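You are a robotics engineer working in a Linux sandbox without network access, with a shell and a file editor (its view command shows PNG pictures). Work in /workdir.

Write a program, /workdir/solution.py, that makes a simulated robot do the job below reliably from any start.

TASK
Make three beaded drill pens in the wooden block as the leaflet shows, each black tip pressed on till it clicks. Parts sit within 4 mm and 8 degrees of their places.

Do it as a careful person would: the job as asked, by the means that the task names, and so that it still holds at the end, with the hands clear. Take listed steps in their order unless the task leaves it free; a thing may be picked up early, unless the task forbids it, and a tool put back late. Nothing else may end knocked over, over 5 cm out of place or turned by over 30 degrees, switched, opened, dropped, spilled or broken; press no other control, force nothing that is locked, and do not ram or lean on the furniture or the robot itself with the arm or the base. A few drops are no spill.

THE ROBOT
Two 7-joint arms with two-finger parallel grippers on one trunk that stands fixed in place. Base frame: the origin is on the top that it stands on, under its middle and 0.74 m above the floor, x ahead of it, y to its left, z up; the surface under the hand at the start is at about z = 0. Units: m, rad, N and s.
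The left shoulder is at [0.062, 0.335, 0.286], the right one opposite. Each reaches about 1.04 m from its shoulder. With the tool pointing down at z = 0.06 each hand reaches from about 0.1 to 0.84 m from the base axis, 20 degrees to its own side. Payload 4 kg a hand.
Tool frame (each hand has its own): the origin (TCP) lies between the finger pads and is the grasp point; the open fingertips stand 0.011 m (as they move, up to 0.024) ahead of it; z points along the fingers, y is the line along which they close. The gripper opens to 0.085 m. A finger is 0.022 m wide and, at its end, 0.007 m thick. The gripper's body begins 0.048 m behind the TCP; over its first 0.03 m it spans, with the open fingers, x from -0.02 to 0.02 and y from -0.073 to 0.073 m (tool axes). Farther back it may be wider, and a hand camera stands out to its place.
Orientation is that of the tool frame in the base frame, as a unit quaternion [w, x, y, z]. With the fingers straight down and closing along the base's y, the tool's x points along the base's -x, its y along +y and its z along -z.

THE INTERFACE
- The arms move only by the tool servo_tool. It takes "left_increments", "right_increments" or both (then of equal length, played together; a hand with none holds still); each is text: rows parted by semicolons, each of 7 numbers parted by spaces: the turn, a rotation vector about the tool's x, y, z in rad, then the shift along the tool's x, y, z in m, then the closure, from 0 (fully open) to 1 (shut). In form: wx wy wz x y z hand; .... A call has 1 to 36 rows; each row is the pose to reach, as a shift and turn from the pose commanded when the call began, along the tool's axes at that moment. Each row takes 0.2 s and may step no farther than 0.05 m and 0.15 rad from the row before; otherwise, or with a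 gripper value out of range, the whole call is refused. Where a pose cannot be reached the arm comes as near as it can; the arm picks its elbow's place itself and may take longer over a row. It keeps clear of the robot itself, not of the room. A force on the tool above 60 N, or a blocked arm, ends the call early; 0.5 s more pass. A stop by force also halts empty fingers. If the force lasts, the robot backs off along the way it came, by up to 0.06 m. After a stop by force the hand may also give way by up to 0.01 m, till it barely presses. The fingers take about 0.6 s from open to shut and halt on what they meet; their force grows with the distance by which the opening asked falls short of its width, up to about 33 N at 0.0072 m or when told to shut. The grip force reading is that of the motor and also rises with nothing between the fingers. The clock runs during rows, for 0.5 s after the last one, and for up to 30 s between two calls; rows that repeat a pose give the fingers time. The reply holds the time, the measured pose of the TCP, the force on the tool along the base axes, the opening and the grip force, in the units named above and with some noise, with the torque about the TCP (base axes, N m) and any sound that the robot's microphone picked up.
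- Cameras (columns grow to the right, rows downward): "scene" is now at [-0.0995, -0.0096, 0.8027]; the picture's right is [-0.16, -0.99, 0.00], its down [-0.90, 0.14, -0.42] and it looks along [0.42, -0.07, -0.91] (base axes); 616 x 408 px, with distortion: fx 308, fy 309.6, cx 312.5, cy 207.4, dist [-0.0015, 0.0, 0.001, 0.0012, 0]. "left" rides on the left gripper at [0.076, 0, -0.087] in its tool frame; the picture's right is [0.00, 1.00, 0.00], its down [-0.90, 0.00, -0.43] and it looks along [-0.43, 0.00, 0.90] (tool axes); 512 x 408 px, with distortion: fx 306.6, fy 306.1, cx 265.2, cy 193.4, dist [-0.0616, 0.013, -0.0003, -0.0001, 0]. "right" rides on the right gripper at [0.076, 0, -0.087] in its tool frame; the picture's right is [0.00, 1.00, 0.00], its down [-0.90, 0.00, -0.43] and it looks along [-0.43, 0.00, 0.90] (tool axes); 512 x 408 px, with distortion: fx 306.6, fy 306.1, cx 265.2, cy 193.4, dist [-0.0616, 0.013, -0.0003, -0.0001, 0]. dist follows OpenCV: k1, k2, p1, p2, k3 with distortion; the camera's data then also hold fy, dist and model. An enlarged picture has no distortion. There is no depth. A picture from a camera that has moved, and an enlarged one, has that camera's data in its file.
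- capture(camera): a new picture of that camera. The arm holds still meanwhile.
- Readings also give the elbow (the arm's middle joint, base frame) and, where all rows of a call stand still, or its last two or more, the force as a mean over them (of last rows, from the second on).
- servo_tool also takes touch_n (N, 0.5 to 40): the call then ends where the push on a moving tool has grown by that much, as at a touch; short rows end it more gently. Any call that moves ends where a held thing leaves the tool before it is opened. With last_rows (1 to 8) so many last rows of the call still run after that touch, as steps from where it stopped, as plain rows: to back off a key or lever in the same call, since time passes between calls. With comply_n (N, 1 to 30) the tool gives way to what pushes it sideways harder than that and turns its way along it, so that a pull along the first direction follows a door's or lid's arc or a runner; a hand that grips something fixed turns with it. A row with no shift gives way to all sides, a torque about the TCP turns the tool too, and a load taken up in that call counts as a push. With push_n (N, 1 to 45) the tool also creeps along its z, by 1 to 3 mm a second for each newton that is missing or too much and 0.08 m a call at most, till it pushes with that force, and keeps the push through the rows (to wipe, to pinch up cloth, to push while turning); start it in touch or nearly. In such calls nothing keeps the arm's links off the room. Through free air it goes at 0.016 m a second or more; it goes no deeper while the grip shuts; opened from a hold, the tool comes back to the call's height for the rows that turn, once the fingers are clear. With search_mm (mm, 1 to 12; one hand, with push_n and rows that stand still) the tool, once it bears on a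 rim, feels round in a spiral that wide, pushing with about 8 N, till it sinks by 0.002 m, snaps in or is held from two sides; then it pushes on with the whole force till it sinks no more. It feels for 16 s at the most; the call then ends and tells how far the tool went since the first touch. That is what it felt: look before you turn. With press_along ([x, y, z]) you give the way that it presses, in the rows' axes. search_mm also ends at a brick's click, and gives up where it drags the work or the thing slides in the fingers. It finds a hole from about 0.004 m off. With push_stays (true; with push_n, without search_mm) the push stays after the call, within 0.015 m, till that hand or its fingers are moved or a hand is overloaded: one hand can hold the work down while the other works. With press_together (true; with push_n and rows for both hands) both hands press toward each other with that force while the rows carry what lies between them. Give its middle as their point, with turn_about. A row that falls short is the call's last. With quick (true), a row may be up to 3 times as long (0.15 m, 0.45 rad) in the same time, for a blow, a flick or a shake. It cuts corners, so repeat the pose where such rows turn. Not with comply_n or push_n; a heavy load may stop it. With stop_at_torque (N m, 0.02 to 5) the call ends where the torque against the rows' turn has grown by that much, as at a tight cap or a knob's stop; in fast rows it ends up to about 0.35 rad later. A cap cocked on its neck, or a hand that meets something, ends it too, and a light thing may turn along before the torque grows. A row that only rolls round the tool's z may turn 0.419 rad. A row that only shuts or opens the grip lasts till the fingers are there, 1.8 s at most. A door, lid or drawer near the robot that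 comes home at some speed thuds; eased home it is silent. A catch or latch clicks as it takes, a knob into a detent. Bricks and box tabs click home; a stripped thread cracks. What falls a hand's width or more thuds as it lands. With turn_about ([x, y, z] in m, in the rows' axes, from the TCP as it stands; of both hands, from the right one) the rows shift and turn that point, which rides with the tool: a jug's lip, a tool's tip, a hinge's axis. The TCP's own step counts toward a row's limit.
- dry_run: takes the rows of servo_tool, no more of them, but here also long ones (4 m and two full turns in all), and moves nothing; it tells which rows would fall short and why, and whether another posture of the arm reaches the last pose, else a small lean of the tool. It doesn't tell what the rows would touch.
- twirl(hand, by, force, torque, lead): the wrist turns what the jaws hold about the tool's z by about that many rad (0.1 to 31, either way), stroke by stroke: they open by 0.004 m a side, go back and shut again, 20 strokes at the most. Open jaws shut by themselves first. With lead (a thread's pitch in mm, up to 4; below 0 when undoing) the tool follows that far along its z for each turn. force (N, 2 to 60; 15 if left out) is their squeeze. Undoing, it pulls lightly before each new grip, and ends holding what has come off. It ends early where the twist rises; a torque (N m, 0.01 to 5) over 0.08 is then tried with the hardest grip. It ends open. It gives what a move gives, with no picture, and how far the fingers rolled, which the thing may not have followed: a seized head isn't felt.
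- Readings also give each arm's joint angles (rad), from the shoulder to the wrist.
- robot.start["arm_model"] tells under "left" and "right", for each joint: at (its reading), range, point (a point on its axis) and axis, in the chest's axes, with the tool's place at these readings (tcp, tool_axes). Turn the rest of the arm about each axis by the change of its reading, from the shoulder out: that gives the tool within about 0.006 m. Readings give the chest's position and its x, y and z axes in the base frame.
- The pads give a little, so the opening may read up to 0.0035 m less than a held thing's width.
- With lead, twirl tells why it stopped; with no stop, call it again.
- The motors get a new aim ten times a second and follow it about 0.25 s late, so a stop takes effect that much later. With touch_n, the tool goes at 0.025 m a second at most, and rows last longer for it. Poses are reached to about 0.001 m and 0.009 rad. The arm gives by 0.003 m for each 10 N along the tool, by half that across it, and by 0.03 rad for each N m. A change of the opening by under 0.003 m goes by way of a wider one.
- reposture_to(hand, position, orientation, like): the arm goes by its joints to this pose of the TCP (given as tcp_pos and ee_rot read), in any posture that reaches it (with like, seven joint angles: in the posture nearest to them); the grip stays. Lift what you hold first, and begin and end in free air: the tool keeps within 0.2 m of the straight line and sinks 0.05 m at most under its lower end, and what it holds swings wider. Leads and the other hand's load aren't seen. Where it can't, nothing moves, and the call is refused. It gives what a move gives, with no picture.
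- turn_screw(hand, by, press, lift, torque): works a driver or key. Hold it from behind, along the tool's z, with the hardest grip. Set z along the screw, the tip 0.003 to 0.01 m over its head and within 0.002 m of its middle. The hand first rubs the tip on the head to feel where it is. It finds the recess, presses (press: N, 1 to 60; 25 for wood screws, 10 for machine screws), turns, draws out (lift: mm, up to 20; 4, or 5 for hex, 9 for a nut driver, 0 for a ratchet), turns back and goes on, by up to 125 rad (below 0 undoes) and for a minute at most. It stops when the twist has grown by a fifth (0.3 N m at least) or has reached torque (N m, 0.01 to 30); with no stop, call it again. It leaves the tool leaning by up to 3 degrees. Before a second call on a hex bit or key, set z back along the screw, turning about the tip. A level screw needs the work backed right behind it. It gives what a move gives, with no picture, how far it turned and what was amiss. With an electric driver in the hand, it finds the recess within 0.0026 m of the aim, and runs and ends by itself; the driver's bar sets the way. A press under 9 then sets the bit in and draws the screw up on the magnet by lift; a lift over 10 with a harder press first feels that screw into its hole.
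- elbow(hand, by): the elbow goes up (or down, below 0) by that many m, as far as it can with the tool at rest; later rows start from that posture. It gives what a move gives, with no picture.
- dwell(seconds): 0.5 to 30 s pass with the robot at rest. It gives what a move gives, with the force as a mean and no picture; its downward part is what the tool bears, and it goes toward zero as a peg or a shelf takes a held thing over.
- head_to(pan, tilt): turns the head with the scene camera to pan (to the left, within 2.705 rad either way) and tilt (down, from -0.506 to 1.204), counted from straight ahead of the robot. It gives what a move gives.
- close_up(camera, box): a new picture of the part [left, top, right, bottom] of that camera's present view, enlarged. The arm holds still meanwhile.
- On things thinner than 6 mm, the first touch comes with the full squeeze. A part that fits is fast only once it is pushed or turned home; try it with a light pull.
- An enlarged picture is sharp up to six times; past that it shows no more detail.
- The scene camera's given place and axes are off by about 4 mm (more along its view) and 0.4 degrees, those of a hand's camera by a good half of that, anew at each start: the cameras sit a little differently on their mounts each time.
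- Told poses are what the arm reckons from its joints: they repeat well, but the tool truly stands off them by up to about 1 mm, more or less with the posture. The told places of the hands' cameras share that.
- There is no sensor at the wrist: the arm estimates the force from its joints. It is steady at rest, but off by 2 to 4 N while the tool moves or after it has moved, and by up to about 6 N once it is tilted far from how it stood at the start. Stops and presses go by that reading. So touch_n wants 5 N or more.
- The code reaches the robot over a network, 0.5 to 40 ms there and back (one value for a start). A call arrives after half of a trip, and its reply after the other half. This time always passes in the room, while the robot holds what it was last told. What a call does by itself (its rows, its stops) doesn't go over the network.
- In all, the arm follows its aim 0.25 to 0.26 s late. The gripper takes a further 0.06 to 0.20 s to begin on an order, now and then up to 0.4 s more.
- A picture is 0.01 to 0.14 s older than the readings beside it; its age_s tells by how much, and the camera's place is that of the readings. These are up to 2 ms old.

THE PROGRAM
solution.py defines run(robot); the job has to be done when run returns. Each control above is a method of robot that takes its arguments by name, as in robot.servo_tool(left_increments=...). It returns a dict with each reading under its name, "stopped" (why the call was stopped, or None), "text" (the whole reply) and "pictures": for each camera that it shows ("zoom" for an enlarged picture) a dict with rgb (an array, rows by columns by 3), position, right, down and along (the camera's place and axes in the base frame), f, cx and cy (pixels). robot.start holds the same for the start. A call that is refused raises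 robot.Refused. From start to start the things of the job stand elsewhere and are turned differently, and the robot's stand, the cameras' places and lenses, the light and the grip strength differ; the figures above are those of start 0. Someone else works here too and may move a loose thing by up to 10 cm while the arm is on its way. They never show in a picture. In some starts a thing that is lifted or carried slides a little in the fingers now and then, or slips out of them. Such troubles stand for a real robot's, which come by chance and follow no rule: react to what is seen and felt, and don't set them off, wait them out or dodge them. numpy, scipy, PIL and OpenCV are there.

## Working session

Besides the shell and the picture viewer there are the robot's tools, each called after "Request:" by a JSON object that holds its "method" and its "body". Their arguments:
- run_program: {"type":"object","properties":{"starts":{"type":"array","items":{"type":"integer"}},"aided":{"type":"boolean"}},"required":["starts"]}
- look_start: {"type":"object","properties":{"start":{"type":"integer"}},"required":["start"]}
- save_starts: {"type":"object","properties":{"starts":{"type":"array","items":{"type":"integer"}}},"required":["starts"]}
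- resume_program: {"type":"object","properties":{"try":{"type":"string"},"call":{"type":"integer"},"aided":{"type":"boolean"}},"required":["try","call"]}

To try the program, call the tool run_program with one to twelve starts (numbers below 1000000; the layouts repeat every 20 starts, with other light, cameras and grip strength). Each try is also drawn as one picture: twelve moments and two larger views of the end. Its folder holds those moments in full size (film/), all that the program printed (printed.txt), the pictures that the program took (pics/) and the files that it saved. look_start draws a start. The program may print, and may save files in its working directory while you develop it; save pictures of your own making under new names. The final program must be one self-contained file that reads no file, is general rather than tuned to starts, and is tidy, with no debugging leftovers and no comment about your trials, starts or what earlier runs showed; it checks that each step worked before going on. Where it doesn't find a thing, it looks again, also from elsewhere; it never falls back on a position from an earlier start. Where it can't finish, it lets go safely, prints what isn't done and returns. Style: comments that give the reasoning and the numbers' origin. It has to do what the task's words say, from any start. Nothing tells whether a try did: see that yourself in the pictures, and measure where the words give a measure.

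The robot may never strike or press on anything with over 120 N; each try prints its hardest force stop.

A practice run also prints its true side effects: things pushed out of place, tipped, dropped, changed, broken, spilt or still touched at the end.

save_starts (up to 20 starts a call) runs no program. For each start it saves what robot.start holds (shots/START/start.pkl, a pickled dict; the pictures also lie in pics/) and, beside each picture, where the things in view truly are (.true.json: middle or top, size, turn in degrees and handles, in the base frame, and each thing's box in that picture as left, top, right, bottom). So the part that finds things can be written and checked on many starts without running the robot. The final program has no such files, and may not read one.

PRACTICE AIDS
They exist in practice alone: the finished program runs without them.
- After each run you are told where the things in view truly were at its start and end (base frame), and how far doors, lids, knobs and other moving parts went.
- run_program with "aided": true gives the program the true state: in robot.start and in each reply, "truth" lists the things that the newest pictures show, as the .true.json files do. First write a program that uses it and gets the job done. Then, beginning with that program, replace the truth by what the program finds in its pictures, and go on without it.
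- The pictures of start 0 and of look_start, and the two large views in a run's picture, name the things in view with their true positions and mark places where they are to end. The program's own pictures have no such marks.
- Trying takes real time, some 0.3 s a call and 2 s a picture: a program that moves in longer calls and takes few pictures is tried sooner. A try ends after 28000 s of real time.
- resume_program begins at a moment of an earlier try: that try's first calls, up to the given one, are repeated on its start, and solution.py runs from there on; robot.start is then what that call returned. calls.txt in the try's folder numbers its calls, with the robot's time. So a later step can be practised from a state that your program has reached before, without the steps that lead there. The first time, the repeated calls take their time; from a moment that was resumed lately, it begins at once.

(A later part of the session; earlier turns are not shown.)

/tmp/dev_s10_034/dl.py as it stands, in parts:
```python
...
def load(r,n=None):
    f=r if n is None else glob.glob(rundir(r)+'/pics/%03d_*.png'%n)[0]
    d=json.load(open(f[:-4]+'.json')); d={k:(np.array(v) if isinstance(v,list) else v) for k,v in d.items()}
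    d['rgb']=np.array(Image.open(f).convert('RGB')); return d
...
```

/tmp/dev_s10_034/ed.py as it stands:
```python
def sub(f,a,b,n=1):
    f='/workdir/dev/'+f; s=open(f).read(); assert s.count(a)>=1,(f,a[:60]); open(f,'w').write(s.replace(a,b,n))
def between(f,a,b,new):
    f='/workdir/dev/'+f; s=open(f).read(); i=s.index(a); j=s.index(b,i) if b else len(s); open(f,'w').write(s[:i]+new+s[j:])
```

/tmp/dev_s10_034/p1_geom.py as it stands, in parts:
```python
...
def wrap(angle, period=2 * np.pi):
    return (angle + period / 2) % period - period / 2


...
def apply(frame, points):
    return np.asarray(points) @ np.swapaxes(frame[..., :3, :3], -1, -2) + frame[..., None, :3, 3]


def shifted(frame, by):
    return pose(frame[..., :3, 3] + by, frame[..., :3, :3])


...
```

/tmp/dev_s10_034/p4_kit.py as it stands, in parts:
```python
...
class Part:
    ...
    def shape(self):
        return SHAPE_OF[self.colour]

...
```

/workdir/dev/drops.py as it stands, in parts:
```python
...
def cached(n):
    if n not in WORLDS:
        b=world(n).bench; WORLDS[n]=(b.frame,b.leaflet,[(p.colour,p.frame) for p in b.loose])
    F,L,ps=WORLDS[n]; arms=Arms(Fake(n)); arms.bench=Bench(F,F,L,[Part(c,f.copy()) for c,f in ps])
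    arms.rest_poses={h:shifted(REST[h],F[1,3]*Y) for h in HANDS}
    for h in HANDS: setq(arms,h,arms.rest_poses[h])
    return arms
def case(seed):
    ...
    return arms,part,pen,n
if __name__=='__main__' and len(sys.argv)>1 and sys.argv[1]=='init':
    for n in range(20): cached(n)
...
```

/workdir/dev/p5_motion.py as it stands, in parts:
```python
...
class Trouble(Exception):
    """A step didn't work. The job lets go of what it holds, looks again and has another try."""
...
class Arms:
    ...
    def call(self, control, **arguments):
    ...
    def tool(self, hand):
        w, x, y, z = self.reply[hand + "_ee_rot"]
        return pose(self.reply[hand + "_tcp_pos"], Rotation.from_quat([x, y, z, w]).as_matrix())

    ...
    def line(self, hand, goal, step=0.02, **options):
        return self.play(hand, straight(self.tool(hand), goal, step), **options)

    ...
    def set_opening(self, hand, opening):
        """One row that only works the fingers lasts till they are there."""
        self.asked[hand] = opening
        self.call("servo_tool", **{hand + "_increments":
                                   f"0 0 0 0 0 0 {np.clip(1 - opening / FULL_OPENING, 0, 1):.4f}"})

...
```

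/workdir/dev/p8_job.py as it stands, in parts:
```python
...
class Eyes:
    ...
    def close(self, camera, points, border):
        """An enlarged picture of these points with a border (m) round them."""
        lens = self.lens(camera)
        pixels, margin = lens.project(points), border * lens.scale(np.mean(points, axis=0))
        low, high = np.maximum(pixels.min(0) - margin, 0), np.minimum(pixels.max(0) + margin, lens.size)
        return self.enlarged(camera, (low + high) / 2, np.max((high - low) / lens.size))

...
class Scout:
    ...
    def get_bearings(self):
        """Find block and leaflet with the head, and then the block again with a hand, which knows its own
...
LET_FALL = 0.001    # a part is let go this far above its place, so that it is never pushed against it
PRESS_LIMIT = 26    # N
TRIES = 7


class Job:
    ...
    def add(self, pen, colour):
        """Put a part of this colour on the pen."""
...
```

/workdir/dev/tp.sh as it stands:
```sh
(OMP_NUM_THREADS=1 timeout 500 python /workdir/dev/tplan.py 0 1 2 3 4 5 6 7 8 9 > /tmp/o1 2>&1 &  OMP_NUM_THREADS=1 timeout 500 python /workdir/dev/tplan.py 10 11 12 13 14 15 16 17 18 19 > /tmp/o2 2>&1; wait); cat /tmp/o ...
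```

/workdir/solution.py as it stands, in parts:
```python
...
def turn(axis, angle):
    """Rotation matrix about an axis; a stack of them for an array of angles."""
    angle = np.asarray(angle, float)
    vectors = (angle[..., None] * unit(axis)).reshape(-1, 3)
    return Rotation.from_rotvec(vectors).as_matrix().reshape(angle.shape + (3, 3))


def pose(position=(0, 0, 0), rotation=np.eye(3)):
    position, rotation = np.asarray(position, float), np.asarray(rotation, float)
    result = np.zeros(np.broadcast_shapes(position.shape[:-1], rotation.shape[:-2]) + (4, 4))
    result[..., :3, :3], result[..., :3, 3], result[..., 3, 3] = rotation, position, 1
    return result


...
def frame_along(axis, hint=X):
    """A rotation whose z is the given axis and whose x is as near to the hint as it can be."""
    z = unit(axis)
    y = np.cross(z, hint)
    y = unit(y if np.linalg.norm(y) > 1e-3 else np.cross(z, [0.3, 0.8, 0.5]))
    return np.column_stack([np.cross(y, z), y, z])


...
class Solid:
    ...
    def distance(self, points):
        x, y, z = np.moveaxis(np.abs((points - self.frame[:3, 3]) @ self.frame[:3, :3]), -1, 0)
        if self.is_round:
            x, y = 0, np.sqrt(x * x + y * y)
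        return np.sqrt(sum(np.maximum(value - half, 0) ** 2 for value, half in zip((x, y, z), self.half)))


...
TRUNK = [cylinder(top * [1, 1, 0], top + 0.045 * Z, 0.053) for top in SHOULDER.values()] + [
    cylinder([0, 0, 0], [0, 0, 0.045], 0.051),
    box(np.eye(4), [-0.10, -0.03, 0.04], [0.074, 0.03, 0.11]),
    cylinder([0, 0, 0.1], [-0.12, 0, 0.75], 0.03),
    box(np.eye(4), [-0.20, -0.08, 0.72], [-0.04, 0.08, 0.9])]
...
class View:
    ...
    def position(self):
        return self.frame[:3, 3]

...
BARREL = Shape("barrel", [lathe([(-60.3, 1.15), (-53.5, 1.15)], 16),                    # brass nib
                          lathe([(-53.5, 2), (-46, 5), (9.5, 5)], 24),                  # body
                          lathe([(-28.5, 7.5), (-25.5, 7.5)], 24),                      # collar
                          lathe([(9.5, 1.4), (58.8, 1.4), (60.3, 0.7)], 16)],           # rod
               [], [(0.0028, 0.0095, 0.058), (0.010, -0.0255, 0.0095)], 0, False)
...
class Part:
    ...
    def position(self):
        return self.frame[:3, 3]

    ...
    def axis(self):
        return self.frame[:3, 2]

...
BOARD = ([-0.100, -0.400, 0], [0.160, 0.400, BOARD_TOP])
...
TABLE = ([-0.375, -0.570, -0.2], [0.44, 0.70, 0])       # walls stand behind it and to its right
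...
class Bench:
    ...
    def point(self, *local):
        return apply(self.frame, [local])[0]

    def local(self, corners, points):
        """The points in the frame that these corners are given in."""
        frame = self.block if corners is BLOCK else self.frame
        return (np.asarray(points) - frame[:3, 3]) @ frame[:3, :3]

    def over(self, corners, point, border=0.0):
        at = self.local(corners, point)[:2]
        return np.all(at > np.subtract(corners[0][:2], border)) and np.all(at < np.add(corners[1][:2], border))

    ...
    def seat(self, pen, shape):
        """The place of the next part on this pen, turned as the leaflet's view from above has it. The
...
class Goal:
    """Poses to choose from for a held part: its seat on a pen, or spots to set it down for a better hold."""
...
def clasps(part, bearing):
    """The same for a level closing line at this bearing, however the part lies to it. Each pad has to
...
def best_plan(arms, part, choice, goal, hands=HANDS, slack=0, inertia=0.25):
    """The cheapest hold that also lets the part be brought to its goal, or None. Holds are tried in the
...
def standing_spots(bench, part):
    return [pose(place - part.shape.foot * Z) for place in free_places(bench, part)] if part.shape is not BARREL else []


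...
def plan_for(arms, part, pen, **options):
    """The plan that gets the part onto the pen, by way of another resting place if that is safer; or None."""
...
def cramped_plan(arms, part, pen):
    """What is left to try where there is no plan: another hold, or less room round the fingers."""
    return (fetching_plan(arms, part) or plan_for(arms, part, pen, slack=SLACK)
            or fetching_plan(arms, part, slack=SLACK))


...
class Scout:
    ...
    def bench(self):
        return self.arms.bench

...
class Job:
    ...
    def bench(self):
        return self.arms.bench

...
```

```bash
cd /workdir; grep -v "fit#" runs/036_start102/trace.txt | cut -c1-150 | tail -32; cat dev/p3_view.py; cat dev/b.sh
```

```text
 965.9 inspect True bla[434, 20, 7]L:1.00 slope 1 [2s cpu]
 965.9 plan_for bla[434, 20, 7]L:1.00 -> None [6s cpu]
 965.9 cramped_plan bla[434, 20, 7]L:1.00 -> right cost 2.9 tilt 0 w23 LAY 
 965.9 reach_for right cost 2.9 tilt 0 w23 LAY [28s cpu]
 981.3 grasp w 23.9 N 24 
 987.1 carry tilt 1 
 989.9 carry tilt 9 
 995.4 lower short 2.4 
 998.6 plan_for bla[355, 246, 16]L:0.50 -> right cost 3.3 tilt 6 w14 LAY [8s cpu]
1011.5 inspect True bla[356, 246, 16]L:1.00 slope 0 
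1011.5 reach_for right cost 3.5 tilt 7 w14 LAY [10s cpu]
1021.4 grasp w 13.7 N 19 
1027.2 carry tilt 5 
1032.8 lower short 0.1 
1036.1 plan_for bla[355, 146, 15]L:0.50 -> right cost 7.9 tilt 45 w14 LAY 
1045.7 inspect True bla[352, 143, 16]L:1.00 slope 0 
1045.7 reach_for right cost 7.5 tilt 45 w14 LAY [3s cpu]
1053.7 grasp w 13.7 N 20 
1063.2 carry tilt 45 
1066.8 carry tilt 48 
1073.5 lower short 7.3 
1077.3 plan_for bla[355, 246, 21]:0.50 -> right cost 2.0 tilt 0 w14  
1084.2 inspect True bla[354, 246, 21]:1.00 
1084.2 reach_for right cost 1.8 tilt 0 w14  
1091.3 grasp w 13.7 N 20 
1098.7 carry tilt 0 
1104.1 lower short 4.1 
1106.3    call 153 servo_tool r {} stop: None z 159.0 F [-0.2 -1.3  4.8] w 13.7 heard: snap
1106.3 press True F [-0.2 -1.3  4.8] z 159.0 
1109.9 look_on_pen rise 1.5 yaw 0.9 
1109.9 add ===== pen 2 black True (call 157) [45s cpu]
1114.2 END real 423


# ------------------------------------------------------------------------------------------------
# Pictures, and fitting a thing's known edges to them
# ------------------------------------------------------------------------------------------------

DIRECTIONS = 8      # edges are sorted by their direction into so many maps


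class View:
    """A picture with its camera. The correction moves the told camera pose to the true one, and the
    gains undo its colour cast. A close view is one that a hand's camera took of a single thing."""

    def __init__(self, picture, correction=np.eye(4), gains=1.0, is_close=False):
        self.rgb, self.is_close = np.rint(picture["rgb"] * gains).clip(0, 255).astype(np.uint8), is_close
        axes = np.column_stack([picture["right"], picture["down"], picture["along"]])
        self.told = pose(picture["position"], Rotation.from_matrix(axes).as_matrix())
        self.frame = self.told @ correction
        self.focal = np.array([picture["f"], picture.get("fy", picture["f"])])
        self.centre = np.array([picture["cx"], picture["cy"]])
        self.distortion = np.array(picture.get("dist", np.zeros(5)), float)
        self.size = np.array(self.rgb.shape[1::-1])
        # In logarithms, light and colour cast become offsets; the 12 keeps the grain in the dark down.
        self.tones = np.log(self.rgb.astype(np.float32) + 12)
        self.thin_edges, self.edge_maps = None, {}

    @property
    def position(self):
        return self.frame[:3, 3]

    def depth(self, points):
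        return (np.asarray(points) - self.position) @ self.frame[:3, 2]

    def scale(self, point):
        """Pixels per metre at this point."""
        return self.focal[0] / max(self.depth(point), 1e-3)

    def project(self, points):
        local = (np.asarray(points) - self.position) @ self.frame[:3, :3]
        flat = local[..., :2] / np.maximum(local[..., 2:], 1e-3)
        if self.distortion.any():
            k1, k2, p1, p2, k3 = self.distortion
            x, y = flat[..., 0], flat[..., 1]
            r2 = np.minimum(x * x + y * y, 3.0)
            radial = 1 + r2 * (k1 + r2 * (k2 + r2 * k3))
            flat = np.stack([x * radial + 2 * p1 * x * y + p2 * (r2 + 2 * x * x),
                             y * radial + p1 * (r2 + 2 * y * y) + 2 * p2 * x * y], -1)
        return flat * self.focal + self.centre

    def ray(self, pixel):
        flat = (np.asarray(pixel, float) - self.centre) / self.focal
        if self.distortion.any():
            flat = cv2.undistortPoints(flat.reshape(-1, 1, 2), np.eye(3), self.distortion).reshape(flat.shape)
        return unit(np.concatenate([flat, np.ones_like(flat[..., :1])], -1) @ self.frame[:3, :3].T)

    def level_with(self, point, height):
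        """Where the line of sight through the point passes this height."""
        sight = point - self.position
        return self.position + sight * (height - self.position[2]) / sight[2]

    def inside(self, pixels, border=0):
        return np.all((pixels >= border) & (pixels <= self.size - 1 - border), axis=-1)

    def tones_at(self, points):
        """The tones at a two-dimensional array of points."""
        pixels = self.project(points).astype(np.float32)
        return cv2.remap(self.tones, pixels, None, cv2.INTER_LINEAR, borderMode=cv2.BORDER_REPLICATE)

    def find_edges(self):
        """Edges one pixel wide, with their direction and a strength from 0 to 1. A change of hue counts
        for more than one of brightness, which every shadow has."""
        smooth = cv2.GaussianBlur(self.tones, (0, 0), 1.1)
        grey = smooth.mean(-1, keepdims=True)
        channels = np.concatenate([grey, 1.6 * (smooth - grey)], -1)
        dx, dy = (cv2.Sobel(channels, -1, *order, scale=1 / 8) for order in ((1, 0), (0, 1)))
        xx, yy, xy = (dx * dx).sum(-1), (dy * dy).sum(-1), (dx * dy).sum(-1)
        angle = np.arctan2(2 * xy, xx - yy) / 2
        steep = np.sqrt((xx + yy + np.hypot(xx - yy, 2 * xy)) / 2)
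        grid = np.stack(np.meshgrid(*map(np.arange, self.size)), -1).astype(np.float32)
        step = np.stack([np.cos(angle), np.sin(angle)], -1)
        ridge = np.all([steep >= cv2.remap(steep, grid + side * step, None, cv2.INTER_LINEAR)
                        for side in (1, -1)], axis=0)
        above_grain = np.maximum(steep - 2 * np.median(steep), 0) * ridge
        rows, columns = np.nonzero(above_grain)
        strength = above_grain[rows, columns]
        return rows, columns, angle[rows, columns], strength / (strength + 0.015)

    def edges(self, blur):
        """How near (0 to 255) each pixel is to an edge of each direction, to within about blur pixels;
        with the factor by which these maps are smaller than the picture."""
        level = max(int(round(np.log2(blur))), 0)
        if level not in self.edge_maps:
            self.thin_edges = self.thin_edges or self.find_edges()
            rows, columns, angle, strength = self.thin_edges
            shrink = 2 ** max(level - 1, 0)
            sigma = 2**level / shrink
            maps = np.zeros((DIRECTIONS, *(self.size[::-1] // shrink + 2)), np.float32)
            cells = tuple(np.rint(index / shrink).astype(int) for index in (rows, columns))
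            for k, layer in enumerate(maps):
                np.add.at(layer, cells, strength * np.cos(angle - k * np.pi / DIRECTIONS) ** 8)
                layer[:] = cv2.GaussianBlur(layer, (0, 0), sigma) * np.sqrt(2 * np.pi) * sigma / shrink
            self.edge_maps[level] = np.rint(255 * np.minimum(maps, 0.9)).astype(np.uint8), shrink
        return self.edge_maps[level]


class Model:
    """Convex bodies, and flat marks given as (outline, normal), as points along all their edges."""

    def __init__(self, bodies=(), marks=(), spacing=0.001):
        self.planes, edges = [], []
        for corners in bodies:
            hull = ConvexHull(corners)
            self.planes.append(np.unique(hull.equations.round(7), axis=0))
            for face, corner in zip(*np.nonzero(hull.neighbors > np.arange(len(hull.neighbors))[:, None])):
                normals = hull.equations[[face, hull.neighbors[face, corner]], :3]
                if normals[0] @ normals[1] < 0.9999:
                    edges.append((*corners[np.delete(hull.simplices[face], corner)], *normals))
        for outline, normal in marks:
            edges += [(a, b, normal, normal) for a, b in zip(outline, outline[1:])]
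        start, end, first, second = np.swapaxes(np.array(edges), 0, 1)
        counts = np.ceil(np.linalg.norm(end - start, axis=-1) / spacing).astype(int)
        edge = np.repeat(np.arange(len(edges)), counts)
        self.steps = ((end - start) / counts[:, None])[edge]
        self.points = start[edge] + self.steps * np.concatenate([np.arange(n) + 0.5 for n in counts])[:, None]
        self.normals = np.array([first[edge], second[edge]])
        # Inside the outline, an edge shows only if it is a mark or a crease of over 25 degrees.
        bend = (first * second).sum(-1)[edge]
        self.inner_weight = np.where(bend > 0.9999, 1.0, np.where(bend < 0.9, 0.4, 0))
        # A mark may lie at the bottom of a countersink, which the convex bodies don't have.
        self.surface = self.points + 0.002 * (bend > 0.9999)[:, None] * self.normals[0]

    def hides(self, frame, eye, points):
        """Which of the points lie behind these bodies. They count as a little smaller than they are,
        so as not to hide their own surface."""
        local = apply(np.linalg.inv(frame), np.vstack([eye, points]))
        hidden = np.zeros(len(points), bool)
        for planes in self.planes:
            slope = (local[1:] - local[0]) @ planes[:, :3].T
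            meets = -(planes[:, :3] @ local[0] + planes[:, 3] + 0.0002) / np.where(slope == 0, 1e-12, slope)
            enters = np.where(slope < 0, meets, 0).max(-1)
            hidden |= enters < np.where(slope >= 0, meets, 1).min(-1).clip(max=1)
        return hidden

    def seen(self, frame, view, cover):
        """The edge points in view: their places, their directions in the picture and their weights."""
        facing = ((apply(np.linalg.inv(frame), [view.position]) - self.points) * self.normals).sum(-1) > 0
        weights = np.where(facing[0] != facing[1], 1.0, facing[0] * self.inner_weight)
        keep = np.flatnonzero(weights)
        points, steps = apply(frame, self.points[keep]), self.steps[keep] @ frame[:3, :3].T
        pixels = view.project(points)
        along = view.project(points + steps) - pixels
        shown = view.inside(pixels, 2)
        shown[shown] = ~self.hides(frame, view.position, apply(frame, self.surface[keep[shown]]))
        for model, place in cover:
            shown[shown] = ~model.hides(place, view.position, points[shown])
        across = np.arctan2(along[:, 1], along[:, 0]) + np.pi / 2
        directions = np.rint(across / np.pi * DIRECTIONS).astype(int) % DIRECTIONS
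        return points[shown], directions[shown], (weights[keep] * np.linalg.norm(along, axis=-1))[shown]


class Fit:
    """The search for a model's pose near a guess. It may shift along and turn about the given axes by
    about the six spreads. Each stage draws poses at random, keeps the tenth that lies best on the
    picture's edges, and draws again round those; later stages use sharper edges."""

    def __init__(self, model, guess, spread, axes=np.eye(3)):
        self.model, self.guess, self.spread, self.axes = model, guess, np.asarray(spread, float), axes
        self.mean, self.scatter, self.score = np.zeros(6), np.eye(6), 0.0
        self.random = np.random.default_rng(0)

    def pose_at(self, offset):
        shift, twist = (offset * self.spread).reshape(2, 3) @ self.axes.T
        return pose(self.guess[:3, 3] + shift, Rotation.from_rotvec(twist).as_matrix() @ self.guess[:3, :3])

    @property
    def frame(self):
        return self.pose_at(self.mean)

    def rival(self, guess):
        """The same search afresh, and half as wide, round another guess."""
        rival = copy(self)
        rival.guess, rival.mean, rival.scatter = guess, np.zeros(6), np.eye(6) / 4
        return rival

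    def scorer(self, view, cover, blur, most_points):
        """A function that scores many offsets at once, taking the edges to move in step with them."""
        frame = self.frame
        points, directions, weights = self.model.seen(frame, view, cover)
        if len(points) < 8:
            return lambda offsets: np.zeros(len(offsets))
        pick = slice(None, None, len(points) // most_points + 1)
        points, directions, weights = points[pick], directions[pick], weights[pick] / weights[pick].sum()
        maps, shrink = view.edges(blur * view.scale(points.mean(0)))
        nudged = np.array([self.pose_at(self.mean + nudge) for nudge in 0.01 * np.eye(6)]) @ np.linalg.inv(frame)
        pixels, mean = view.project(points) / shrink, self.mean
        slopes = ((view.project(apply(nudged, points)) / shrink - pixels) / 0.01).reshape(6, -1)

        def score(offsets):
            moved = pixels + ((offsets - mean) @ slopes).reshape(len(offsets), -1, 2)
            cells = np.rint(moved).astype(int).clip(0, np.array(maps.shape[:0:-1]) - 1)
            return maps[directions, cells[..., 1], cells[..., 0]] @ weights / 255
        return score

    def refine(self, views, blurs, cover=(), draws=400):
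        for blur in blurs:
            scorers = [self.scorer(view, cover, blur, draws // 2) for view in views]
            for _ in range(3):
                offsets = self.mean + self.random.standard_normal((draws, 6)) @ np.linalg.cholesky(self.scatter).T
                scores = np.mean([score(offsets) for score in scorers], axis=0) - 0.004 * (offsets**2).sum(-1)
                best = offsets[np.argsort(scores)[-draws // 10:]] - self.mean
                self.mean = self.mean + best.mean(0)
                self.scatter = 0.15 * self.scatter + 0.85 * best.T @ best / len(best)
        # From close by, gloss and the lens's softness move an edge by a pixel or two; that is forgiven.
        blur = max(blurs[-1], 2 * views[0].is_close / views[0].scale(self.guess[:3, 3]))
        self.score = np.mean([self.scorer(view, cover, blur, 1000)(self.mean[None])[0] for view in views])
        return self


def best_fit(fits, views, blurs, cover=(), draws=300):
    """Refine rival guesses side by side, and drop the worse half of them after each stage."""
    for blur in blurs:
        fits = sorted((fit.refine(views, [blur], cover, draws) for fit in fits), key=lambda fit: -fit.score)
        fits = fits[:max(len(fits) // 2, 3)]
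    return fits[0]
#!/bin/bash
cd /workdir; cat "$@" > solution.py; python3 -m py_compile solution.py
```

```bash
cd /workdir && cat > /tmp/e3.py <<'E'
exec(open('/workdir/dev/ed.py').read())
sub('p8_job.py','TRIES = 7\n','TRIES = 10          # for each part; one that lies in a corner has to be set down three times on its way\n')
sub('p8_job.py','PRESS_LIMIT = 26    # N\n','PRESS_LIMIT = 26    # N; a tip clicks at about 10\n')
E
python /tmp/e3.py; dev/b.sh dev/p[0-8]*.py; awk 'length>120{print FILENAME": "FNR": "length}' solution.py; python - <<'E'
import re,ast
s=open('/workdir/solution.py').read(); t=ast.parse(s)
names=set()
for n in ast.walk(t):
    if isinstance(n,(ast.FunctionDef,ast.ClassDef)): names.add(n.name)
for n in t.body:
    if isinstance(n,ast.Assign):
        for x in ast.walk(n.targets[0]):
            if isinstance(x,ast.Name): names.add(x.id)
print([n for n in names if len(re.findall(r'\b'+n+r'\b',s))<2])
print(len(s.splitlines()))
E
cat > /tmp/v6.py <<'E'
exec(open('/workdir/dev/drops.py').read().replace("__name__=='__main__'","0"))
arms,part,pen,n=case(36)
for sk in (0,0.8,1.2):
    ch=clasps(part,np.arctan2(part.axis[1],part.axis[0])+sk); print(len(ch[0]))
g=Goal(part.shape,standing_spots(arms.bench,part))
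print(best_plan(arms,part,tuple(x[:0] for x in ch[:3])+(0.02,),g))
print(best_plan(arms,part,ch,Goal(part.shape,[])))
E
OMP_NUM_THREADS=1 python /tmp/v6.py; grep -n -i "trial\|start [0-9]\|layout\|earlier\|debug\|todo" solution.py; sed -n 1,22p dev/tplan.py
```

```text
solution.py: 1086: 123
solution.py: 1896: 121
['run']
2207
1404
484
188
None
None
exec(open('/workdir/dev/off.py').read())
EXTRA={3:[('black',pose([0.203,-0.367,0.00675],frame_along([-0.793,0.609,0],Z)@turn(Z,0.45)))],4:[('black',pose([0.2,-0.037,0.00675],frame_along([-0.6,0.8,0],Z)@turn(Z,1.2)))],
       13:[('lilac',pose([0.122,0.42,0.017]))],7:[('black',pose([0.488,-0.2,0.00675],frame_along([1,0.1,0],Z)@turn(Z,0.2)))],0:[('black',pose([0.4,-0.1,0.01575],frame_along([0,1,0],Z)@turn(Z,2.2)))]}
for n in (map(int,sys.argv[1:]) if len(sys.argv)>1 else range(20)):
    arms=world(n); b=arms.bench; t0=time.time(); out=[]
    b.loose+=[Part(c,f) for c,f in EXTRA.get(n,[])]
    for step in STEPS:
        for pen in (0,1,2):
            c=step[pen]; sh=SHAPE_OF[c]; ps=[p for p in b.loose if p.colour==c]
            if ps:
                p=min(ps,key=lambda p:p.position[1])
                for k in range(5):
                    t1=time.time(); pl=plan_for(arms,p,pen); t1=time.time()-t1
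                    if pl is None and k<2:
                        t2=time.time(); w=slide_for(arms,p)
                        if w: out.append(f'SLIDE {c} {w[0]} z{w[1][2,3]*1000:.0f} t{np.degrees(tilt_of(w[1])):.0f} {(w[3]*1000).round()} {t1:.0f}+{time.time()-t2:.0f}s'); p.frame=shifted(p.frame,w[3]*0.86); continue
                    if pl is None: out.append(f'NO {c} {(b.local(BOARD,p.position)*1000).round()} {p.axis[2]:.1f} {t1:.0f}s'); break
                    h=pl.hand; setq(arms,other(h),arms.rest_poses[other(h)]); hold=np.linalg.inv(pl.pick)@p.frame; S=arms.obstacles(h,p)
                    W,cs,js=placings(h,pl.goal,hold,pl.width,S); T=W[np.argmin(cs+0.25*abs(js-inverse(h,pl.pick)[0]).max(-1))]
                    ok=route(h,shifted(pl.pick,0.04*Z),shifted(T,pl.goal.rise*Z),np.vstack([hand_spheres(pl.width),sh.spheres(hold)]),S) is not None
                    if sh is BARREL:
                        setq(arms,h,shifted(T,pl.goal.rise*Z)); arms.reply[h+'_gripper_width']=0.003; arms.load,arms.holder,arms.hold=p,h,hold; b.loose.remove(p); fr=arms.load_frame(); sw=np.cross(T[:3,1],fr[:3,2])
```

```bash
cd /workdir && sed -n '1086p;1896p' solution.py; cat > /tmp/v7.py <<'E'
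exec(open('/workdir/dev/drops.py').read().replace("__name__=='__main__'","0"))
def bcase(seed):
    r=np.random.default_rng(seed); n=int(r.integers(20)); arms=cached(n); b=arms.bench; pen=int(r.integers(3))
    bs=sorted([q for q in b.loose if q.colour=='silver'],key=lambda q:q.position[1])
    for p in range(pen+1):
        b.loose.remove(bs[p])
        if p<pen: b.pens[p].append(Part('silver',b.seat(p,BARREL)))
    solids=b.solids()+TRUNK
    while True:
        R=turn(Z,r.random()*6.28)@turn(Y,0.06)@frame_along(X,Z); pts=BARREL.model.points[::5]@R.T
        p=b.point(r.normal(0.03,0.08),r.normal(0.1,0.12),0); floor=max(k[1][2] for k in (BOARD,TABLE) if b.over(k,p) or k is TABLE)
        f=pose(p+(floor-pts[:,2].min())*Z,R); q=pts+f[:3,3]
        if all(s.distance(q).min()>0.0002 for s in solids if s.top>floor+0.002): break
    part=Part('silver',f); b.loose.append(part); return arms,part,pen,n
for seed in range(int(sys.argv[1]),int(sys.argv[2]),2):
    arms,part,pen,n=bcase(seed); t=time.time()
    pl=plan_for(arms,part,pen); tag=''
    if not pl: pl=cramped_plan(arms,part,pen); tag='cramped'
    print(seed,n,(arms.bench.local(BOARD,part.position)*1000).round(),part.axis.round(2),tag,pl and 'plan %.1f w%.0f %s'%(pl.cost,pl.width*1000,'LAY' if pl.goal.pen is None else ''),'%.0fs'%(time.time()-t),flush=True)
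E
(OMP_NUM_THREADS=1 timeout 200 python /tmp/v7.py 0 40 > /tmp/v7a.txt 2>&1 &) ; OMP_NUM_THREADS=1 timeout 200 python /tmp/v7.py 1 40 > /tmp/v7b.txt 2>&1; sleep 5; cat /tmp/v7[ab].txt; grep -l "silver barrel" runs/0*/printed.txt
```

```text
    phases = np.abs(wrap(spins + np.pi / 2 - shape.period / 2, shape.period)) / shape.period if shape.period else 0 * spins
            view = self.eyes.close(camera, np.vstack(apply(shifted(seat, np.outer([0, rise], Z)), shape.corners)), 0.008)
0 17 [ 81. 113.  15.] [-0.12  0.99 -0.06]  plan 4.9 w3 LAY 10s
2 16 [122.  61.  15.] [-0.81 -0.59 -0.06]  plan 4.8 w3 LAY 5s
4 14 [-99. 129.  15.] [ 0.46  0.89 -0.06]  plan 4.8 w3 LAY 8s
6 8 [-174.   83.    6.] [-0.55  0.83 -0.06]  plan 5.1 w3 LAY 8s
8 14 [107. 267.  15.] [-0.69  0.72 -0.06]  plan 6.0 w3 LAY 4s
10 15 [82. 84. 15.] [-0.34  0.94 -0.06]  plan 5.0 w3 LAY 7s
12 12 [ 89. 187.  15.] [ 0.94 -0.33 -0.06]  plan 6.4 w3 LAY 4s
14 3 [130. 104.  15.] [-0.63 -0.77 -0.06]  plan 5.6 w10 LAY 14s
16 10 [113. 224.  15.] [-0.9   0.42 -0.06]  plan 7.7 w10  1s
18 17 [ 84. -33.  15.] [-0.21 -0.98 -0.06]  plan 4.8 w3 LAY 8s
20 17 [142. 138.  15.] [-0.97  0.24 -0.06]  plan 7.7 w10  1s
22 15 [-74.  25.  15.] [ 0.31  0.95 -0.06]  plan 7.6 w10 LAY 7s
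24 7 [107. -35.  15.] [-0.05 -1.   -0.06]  plan 8.3 w10  2s
26 17 [122. 288.  15.] [ 0.1   0.99 -0.06]  plan 8.2 w10  1s
28 13 [104.  99.  15.] [ 0.95  0.31 -0.06]  plan 4.6 w3 LAY 9s
30 2 [ 61. 159.  15.] [-0.    1.   -0.06]  plan 5.4 w3 LAY 4s
32 17 [-135.  -27.    6.] [-0.48 -0.88 -0.06]  plan 5.8 w3 LAY 5s
34 1 [69. 86. 15.] [ 0.85 -0.53 -0.06]  plan 7.8 w10  2s
36 7 [-75. 137.  15.] [ 0.32  0.95 -0.06]  plan 4.9 w3 LAY 4s
38 4 [ 91. 117.  15.] [ 0.    1.   -0.06]  plan 4.9 w3 LAY 7s
1 9 [66. 36. 15.] [-0.38  0.92 -0.06]  plan 5.6 w10 LAY 10s
3 16 [63. 32. 15.] [ 0.08  0.99 -0.06]  plan 7.3 w10 LAY 6s
5 13 [ 90. 296.  15.] [ 0.96  0.28 -0.06]  plan 5.9 w3 LAY 9s
7 18 [ 59. 113.  15.] [-0.33  0.94 -0.06]  plan 4.8 w3 LAY 5s
9 8 [143.  94.  15.] [-0.99  0.1  -0.06]  plan 7.8 w10  1s
11 2 [ -24. -130.   15.] [-0.94 -0.33 -0.06] cramped plan 7.4 w3 LAY 8s
13 17 [107. 108.  15.] [ 0.61 -0.79 -0.06]  plan 7.7 w10  2s
15 18 [-84. -12.  15.] [ 0.4  -0.92 -0.06]  plan 6.2 w10 LAY 9s
17 14 [118. 227.  15.] [ 0.51  0.86 -0.06]  plan 5.7 w3 LAY 8s
19 11 [-86. 171.  15.] [-0.37  0.93 -0.06]  plan 5.0 w3 LAY 6s
21 6 [  81. -103.   15.] [ 0.33  0.94 -0.06]  plan 4.9 w3 LAY 9s
23 0 [  25. -178.   15.] [-0.63 -0.77 -0.06]  plan 8.3 w10  1s
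25 10 [ -13. -173.   15.] [ 1.    0.   -0.06]  plan 7.8 w10  2s
27 0 [107. -30.  15.] [-0.39  0.92 -0.06]  plan 4.7 w3 LAY 12s
29 18 [75. 21. 15.] [-0.73  0.68 -0.06]  plan 6.4 w3 LAY 3s
31 10 [ 50. 194.  15.] [-0.44 -0.9  -0.06]  plan 5.1 w3 LAY 10s
33 17 [110.  88.  15.] [-0.85 -0.53 -0.06]  plan 8.2 w10  1s
35 2 [122. 188.  15.] [-0.96  0.26 -0.06]  plan 6.2 w10 LAY 6s
37 3 [-75. 179.  15.] [-0.53 -0.85 -0.06]  plan 8.3 w10  1s
39 19 [ 58. 152.  15.] [-0.88 -0.47 -0.06]  plan 7.9 w10  1s
runs/015_start0/printed.txt
runs/015_start1/printed.txt
runs/015_start13/printed.txt
runs/015_start2/printed.txt
runs/015_start4/printed.txt
runs/016_start22/printed.txt
runs/016_start26/printed.txt
runs/016_start38/printed.txt
runs/025_start30/printed.txt
runs/025_start37/printed.txt
runs/025_start46/printed.txt
runs/031_start51/printed.txt
```

```bash
cd /workdir && grep -H "silver barrel" runs/0{25,31}*/printed.txt | cut -c1-220; cat > /tmp/e4.py <<'E'
exec(open('/workdir/dev/ed.py').read())
sub('p6_plan.py','''    phases = np.abs(wrap(spins + np.pi / 2 - shape.period / 2, shape.period)) / shape.period if shape.period else 0 * spins
''','''    phases = np.abs(wrap((spins + np.pi / 2) / shape.period - 0.5, 1)) if shape.period else 0 * spins
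''')
sub('p8_job.py','''            view = self.eyes.close(camera, np.vstack(apply(shifted(seat, np.outer([0, rise], Z)), shape.corners)), 0.008)
''','''            ends = shifted(seat, np.outer([0, rise], Z))
            view = self.eyes.close(camera, np.vstack(apply(ends, shape.corners)), 0.008)
''')
s=open('/workdir/dev/tplan.py').read()
a=s.index("                    if pl is None and k<2:"); b=s.index("                    if pl is None: out.append(f'NO")
open('/workdir/dev/tplan.py','w').write(s[:a]+"                    if pl is None: pl=cramped_plan(arms,p,pen); out.append('CRAMPED '+c)\n"+s[b:])
E
python /tmp/e4.py
cat > dev/x_drop.py <<'E'

# ---- development harness: let each of the first two barrels fall once, on its way to the block ----
_fell = []
_carry = Job.carry
def _carry2(self, goal, width):
    spot = _carry(self, goal, width); a = self.arms
    if a.load.shape is BARREL and goal.pen is not None and goal.pen < 2 and goal.pen not in _fell:
        _fell.append(goal.pen); r = np.random.default_rng(int(abs(a.tool(self.hand)[0, 3]) * 1e6))
        a.line(self.hand, shifted(a.tool(self.hand), [r.uniform(-0.01, 0.04), r.uniform(0.0, 0.06), 0.02]))
        asked = a.asked[self.hand]; a.set_opening(self.hand, 0.03); a.call('dwell', seconds=1); a.set_opening(self.hand, asked)
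        raise Trouble('let fall on purpose')
    return spot
Job.carry = _carry2
def _barrels(self):
    self.scout.get_bearings()
    for pen in range(3): self.add(pen, 'silver')
Job.make_pens = _barrels
E
dev/b.sh dev/p[0-8]*.py dev/q_trace.py dev/x_drop.py; python -c "import solution"
```

```text
runs/025_start30/printed.txt:Not done: pen 1 from the left lacks its silver barrel, lilac grip, red bead, orange bead, yellow bead, black tip
runs/025_start30/printed.txt:Not done: pen 2 from the left lacks its silver barrel, lilac grip, green bead, teal bead, blue bead, black tip
runs/025_start30/printed.txt:Not done: pen 3 from the left lacks its silver barrel, lilac grip, purple bead, pink bead, white bead, black tip
runs/025_start37/printed.txt:Not done: pen 1 from the left lacks its silver barrel, lilac grip, red bead, orange bead, yellow bead, black tip
runs/025_start37/printed.txt:Not done: pen 2 from the left lacks its silver barrel, lilac grip, green bead, teal bead, blue bead, black tip
runs/025_start37/printed.txt:Not done: pen 3 from the left lacks its silver barrel, lilac grip, purple bead, pink bead, white bead, black tip
runs/025_start46/printed.txt:Pen 2, silver barrel: the right arm finds no free way.
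runs/025_start46/printed.txt:Pen 2, silver barrel: the right arm finds no free way.
runs/025_start46/printed.txt:Pen 2, silver barrel: the right arm finds no free way.
runs/025_start46/printed.txt:Pen 2, silver barrel: the right arm finds no free way.
runs/025_start46/printed.txt:Pen 2, silver barrel: the right arm finds no free way.
runs/025_start46/printed.txt:Pen 2, silver barrel: the right arm finds no free way.
runs/025_start46/printed.txt:Pen 3, silver barrel: the right arm finds no free way.
runs/025_start46/printed.txt:Pen 3, silver barrel: the right arm finds no free way.
runs/025_start46/printed.txt:Pen 3, silver barrel: the right arm finds no free way.
runs/025_start46/printed.txt:Pen 3, silver barrel: the right arm finds no free way.
runs/025_start46/printed.txt:Pen 3, silver barrel: the right arm finds no free way.
runs/025_start46/printed.txt:Pen 3, silver barrel: the right arm finds no free way.
runs/025_start46/printed.txt:Pen 3, silver barrel: the right arm finds no free way.
runs/025_start46/printed.txt:Not done: pen 2 from the left lacks its silver barrel, lilac grip, green bead, teal bead, blue bead, black tip
runs/025_start46/printed.txt:Not done: pen 3 from the left lacks its silver barrel, lilac grip, purple bead, pink bead, white bead, black tip
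runs/031_start51/printed.txt:Pen 1, silver barrel: there is no room to take hold of the silver barrel.
runs/031_start51/printed.txt:Pen 2, silver barrel: the silver part is never where it was seen.
runs/031_start51/printed.txt:Pen 2, silver barrel: the silver barrel is out of reach.
runs/031_start51/printed.txt:Pen 2, silver barrel: the silver barrel is out of reach.
runs/031_start51/printed.txt:Pen 2, silver barrel: the silver barrel is out of reach.
runs/031_start51/printed.txt:Pen 2, silver barrel: the silver barrel is out of reach.
runs/031_start51/printed.txt:Pen 2, silver barrel: the silver barrel is out of reach.
runs/031_start51/printed.txt:Pen 2, silver barrel: the silver barrel is out of reach.
runs/031_start51/printed.txt:Pen 3, silver barrel: the silver barrel is out of reach.
runs/031_start51/printed.txt:Pen 3, silver barrel: the silver barrel is out of reach.
runs/031_start51/printed.txt:Pen 3, silver barrel: the silver barrel is out of reach.
runs/031_start51/printed.txt:Pen 3, silver barrel: the silver barrel is out of reach.
runs/031_start51/printed.txt:Pen 3, silver barrel: the silver barrel is out of reach.
runs/031_start51/printed.txt:Pen 3, silver barrel: the silver barrel is out of reach.
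runs/031_start51/printed.txt:Pen 3, silver barrel: the silver barrel is out of reach.
runs/031_start51/printed.txt:Not done: pen 2 from the left lacks its silver barrel, lilac grip, green bead, teal bead, blue bead, black tip
runs/031_start51/printed.txt:Not done: pen 3 from the left lacks its silver barrel, lilac grip, purple bead, pink bead, white bead, black tip
```

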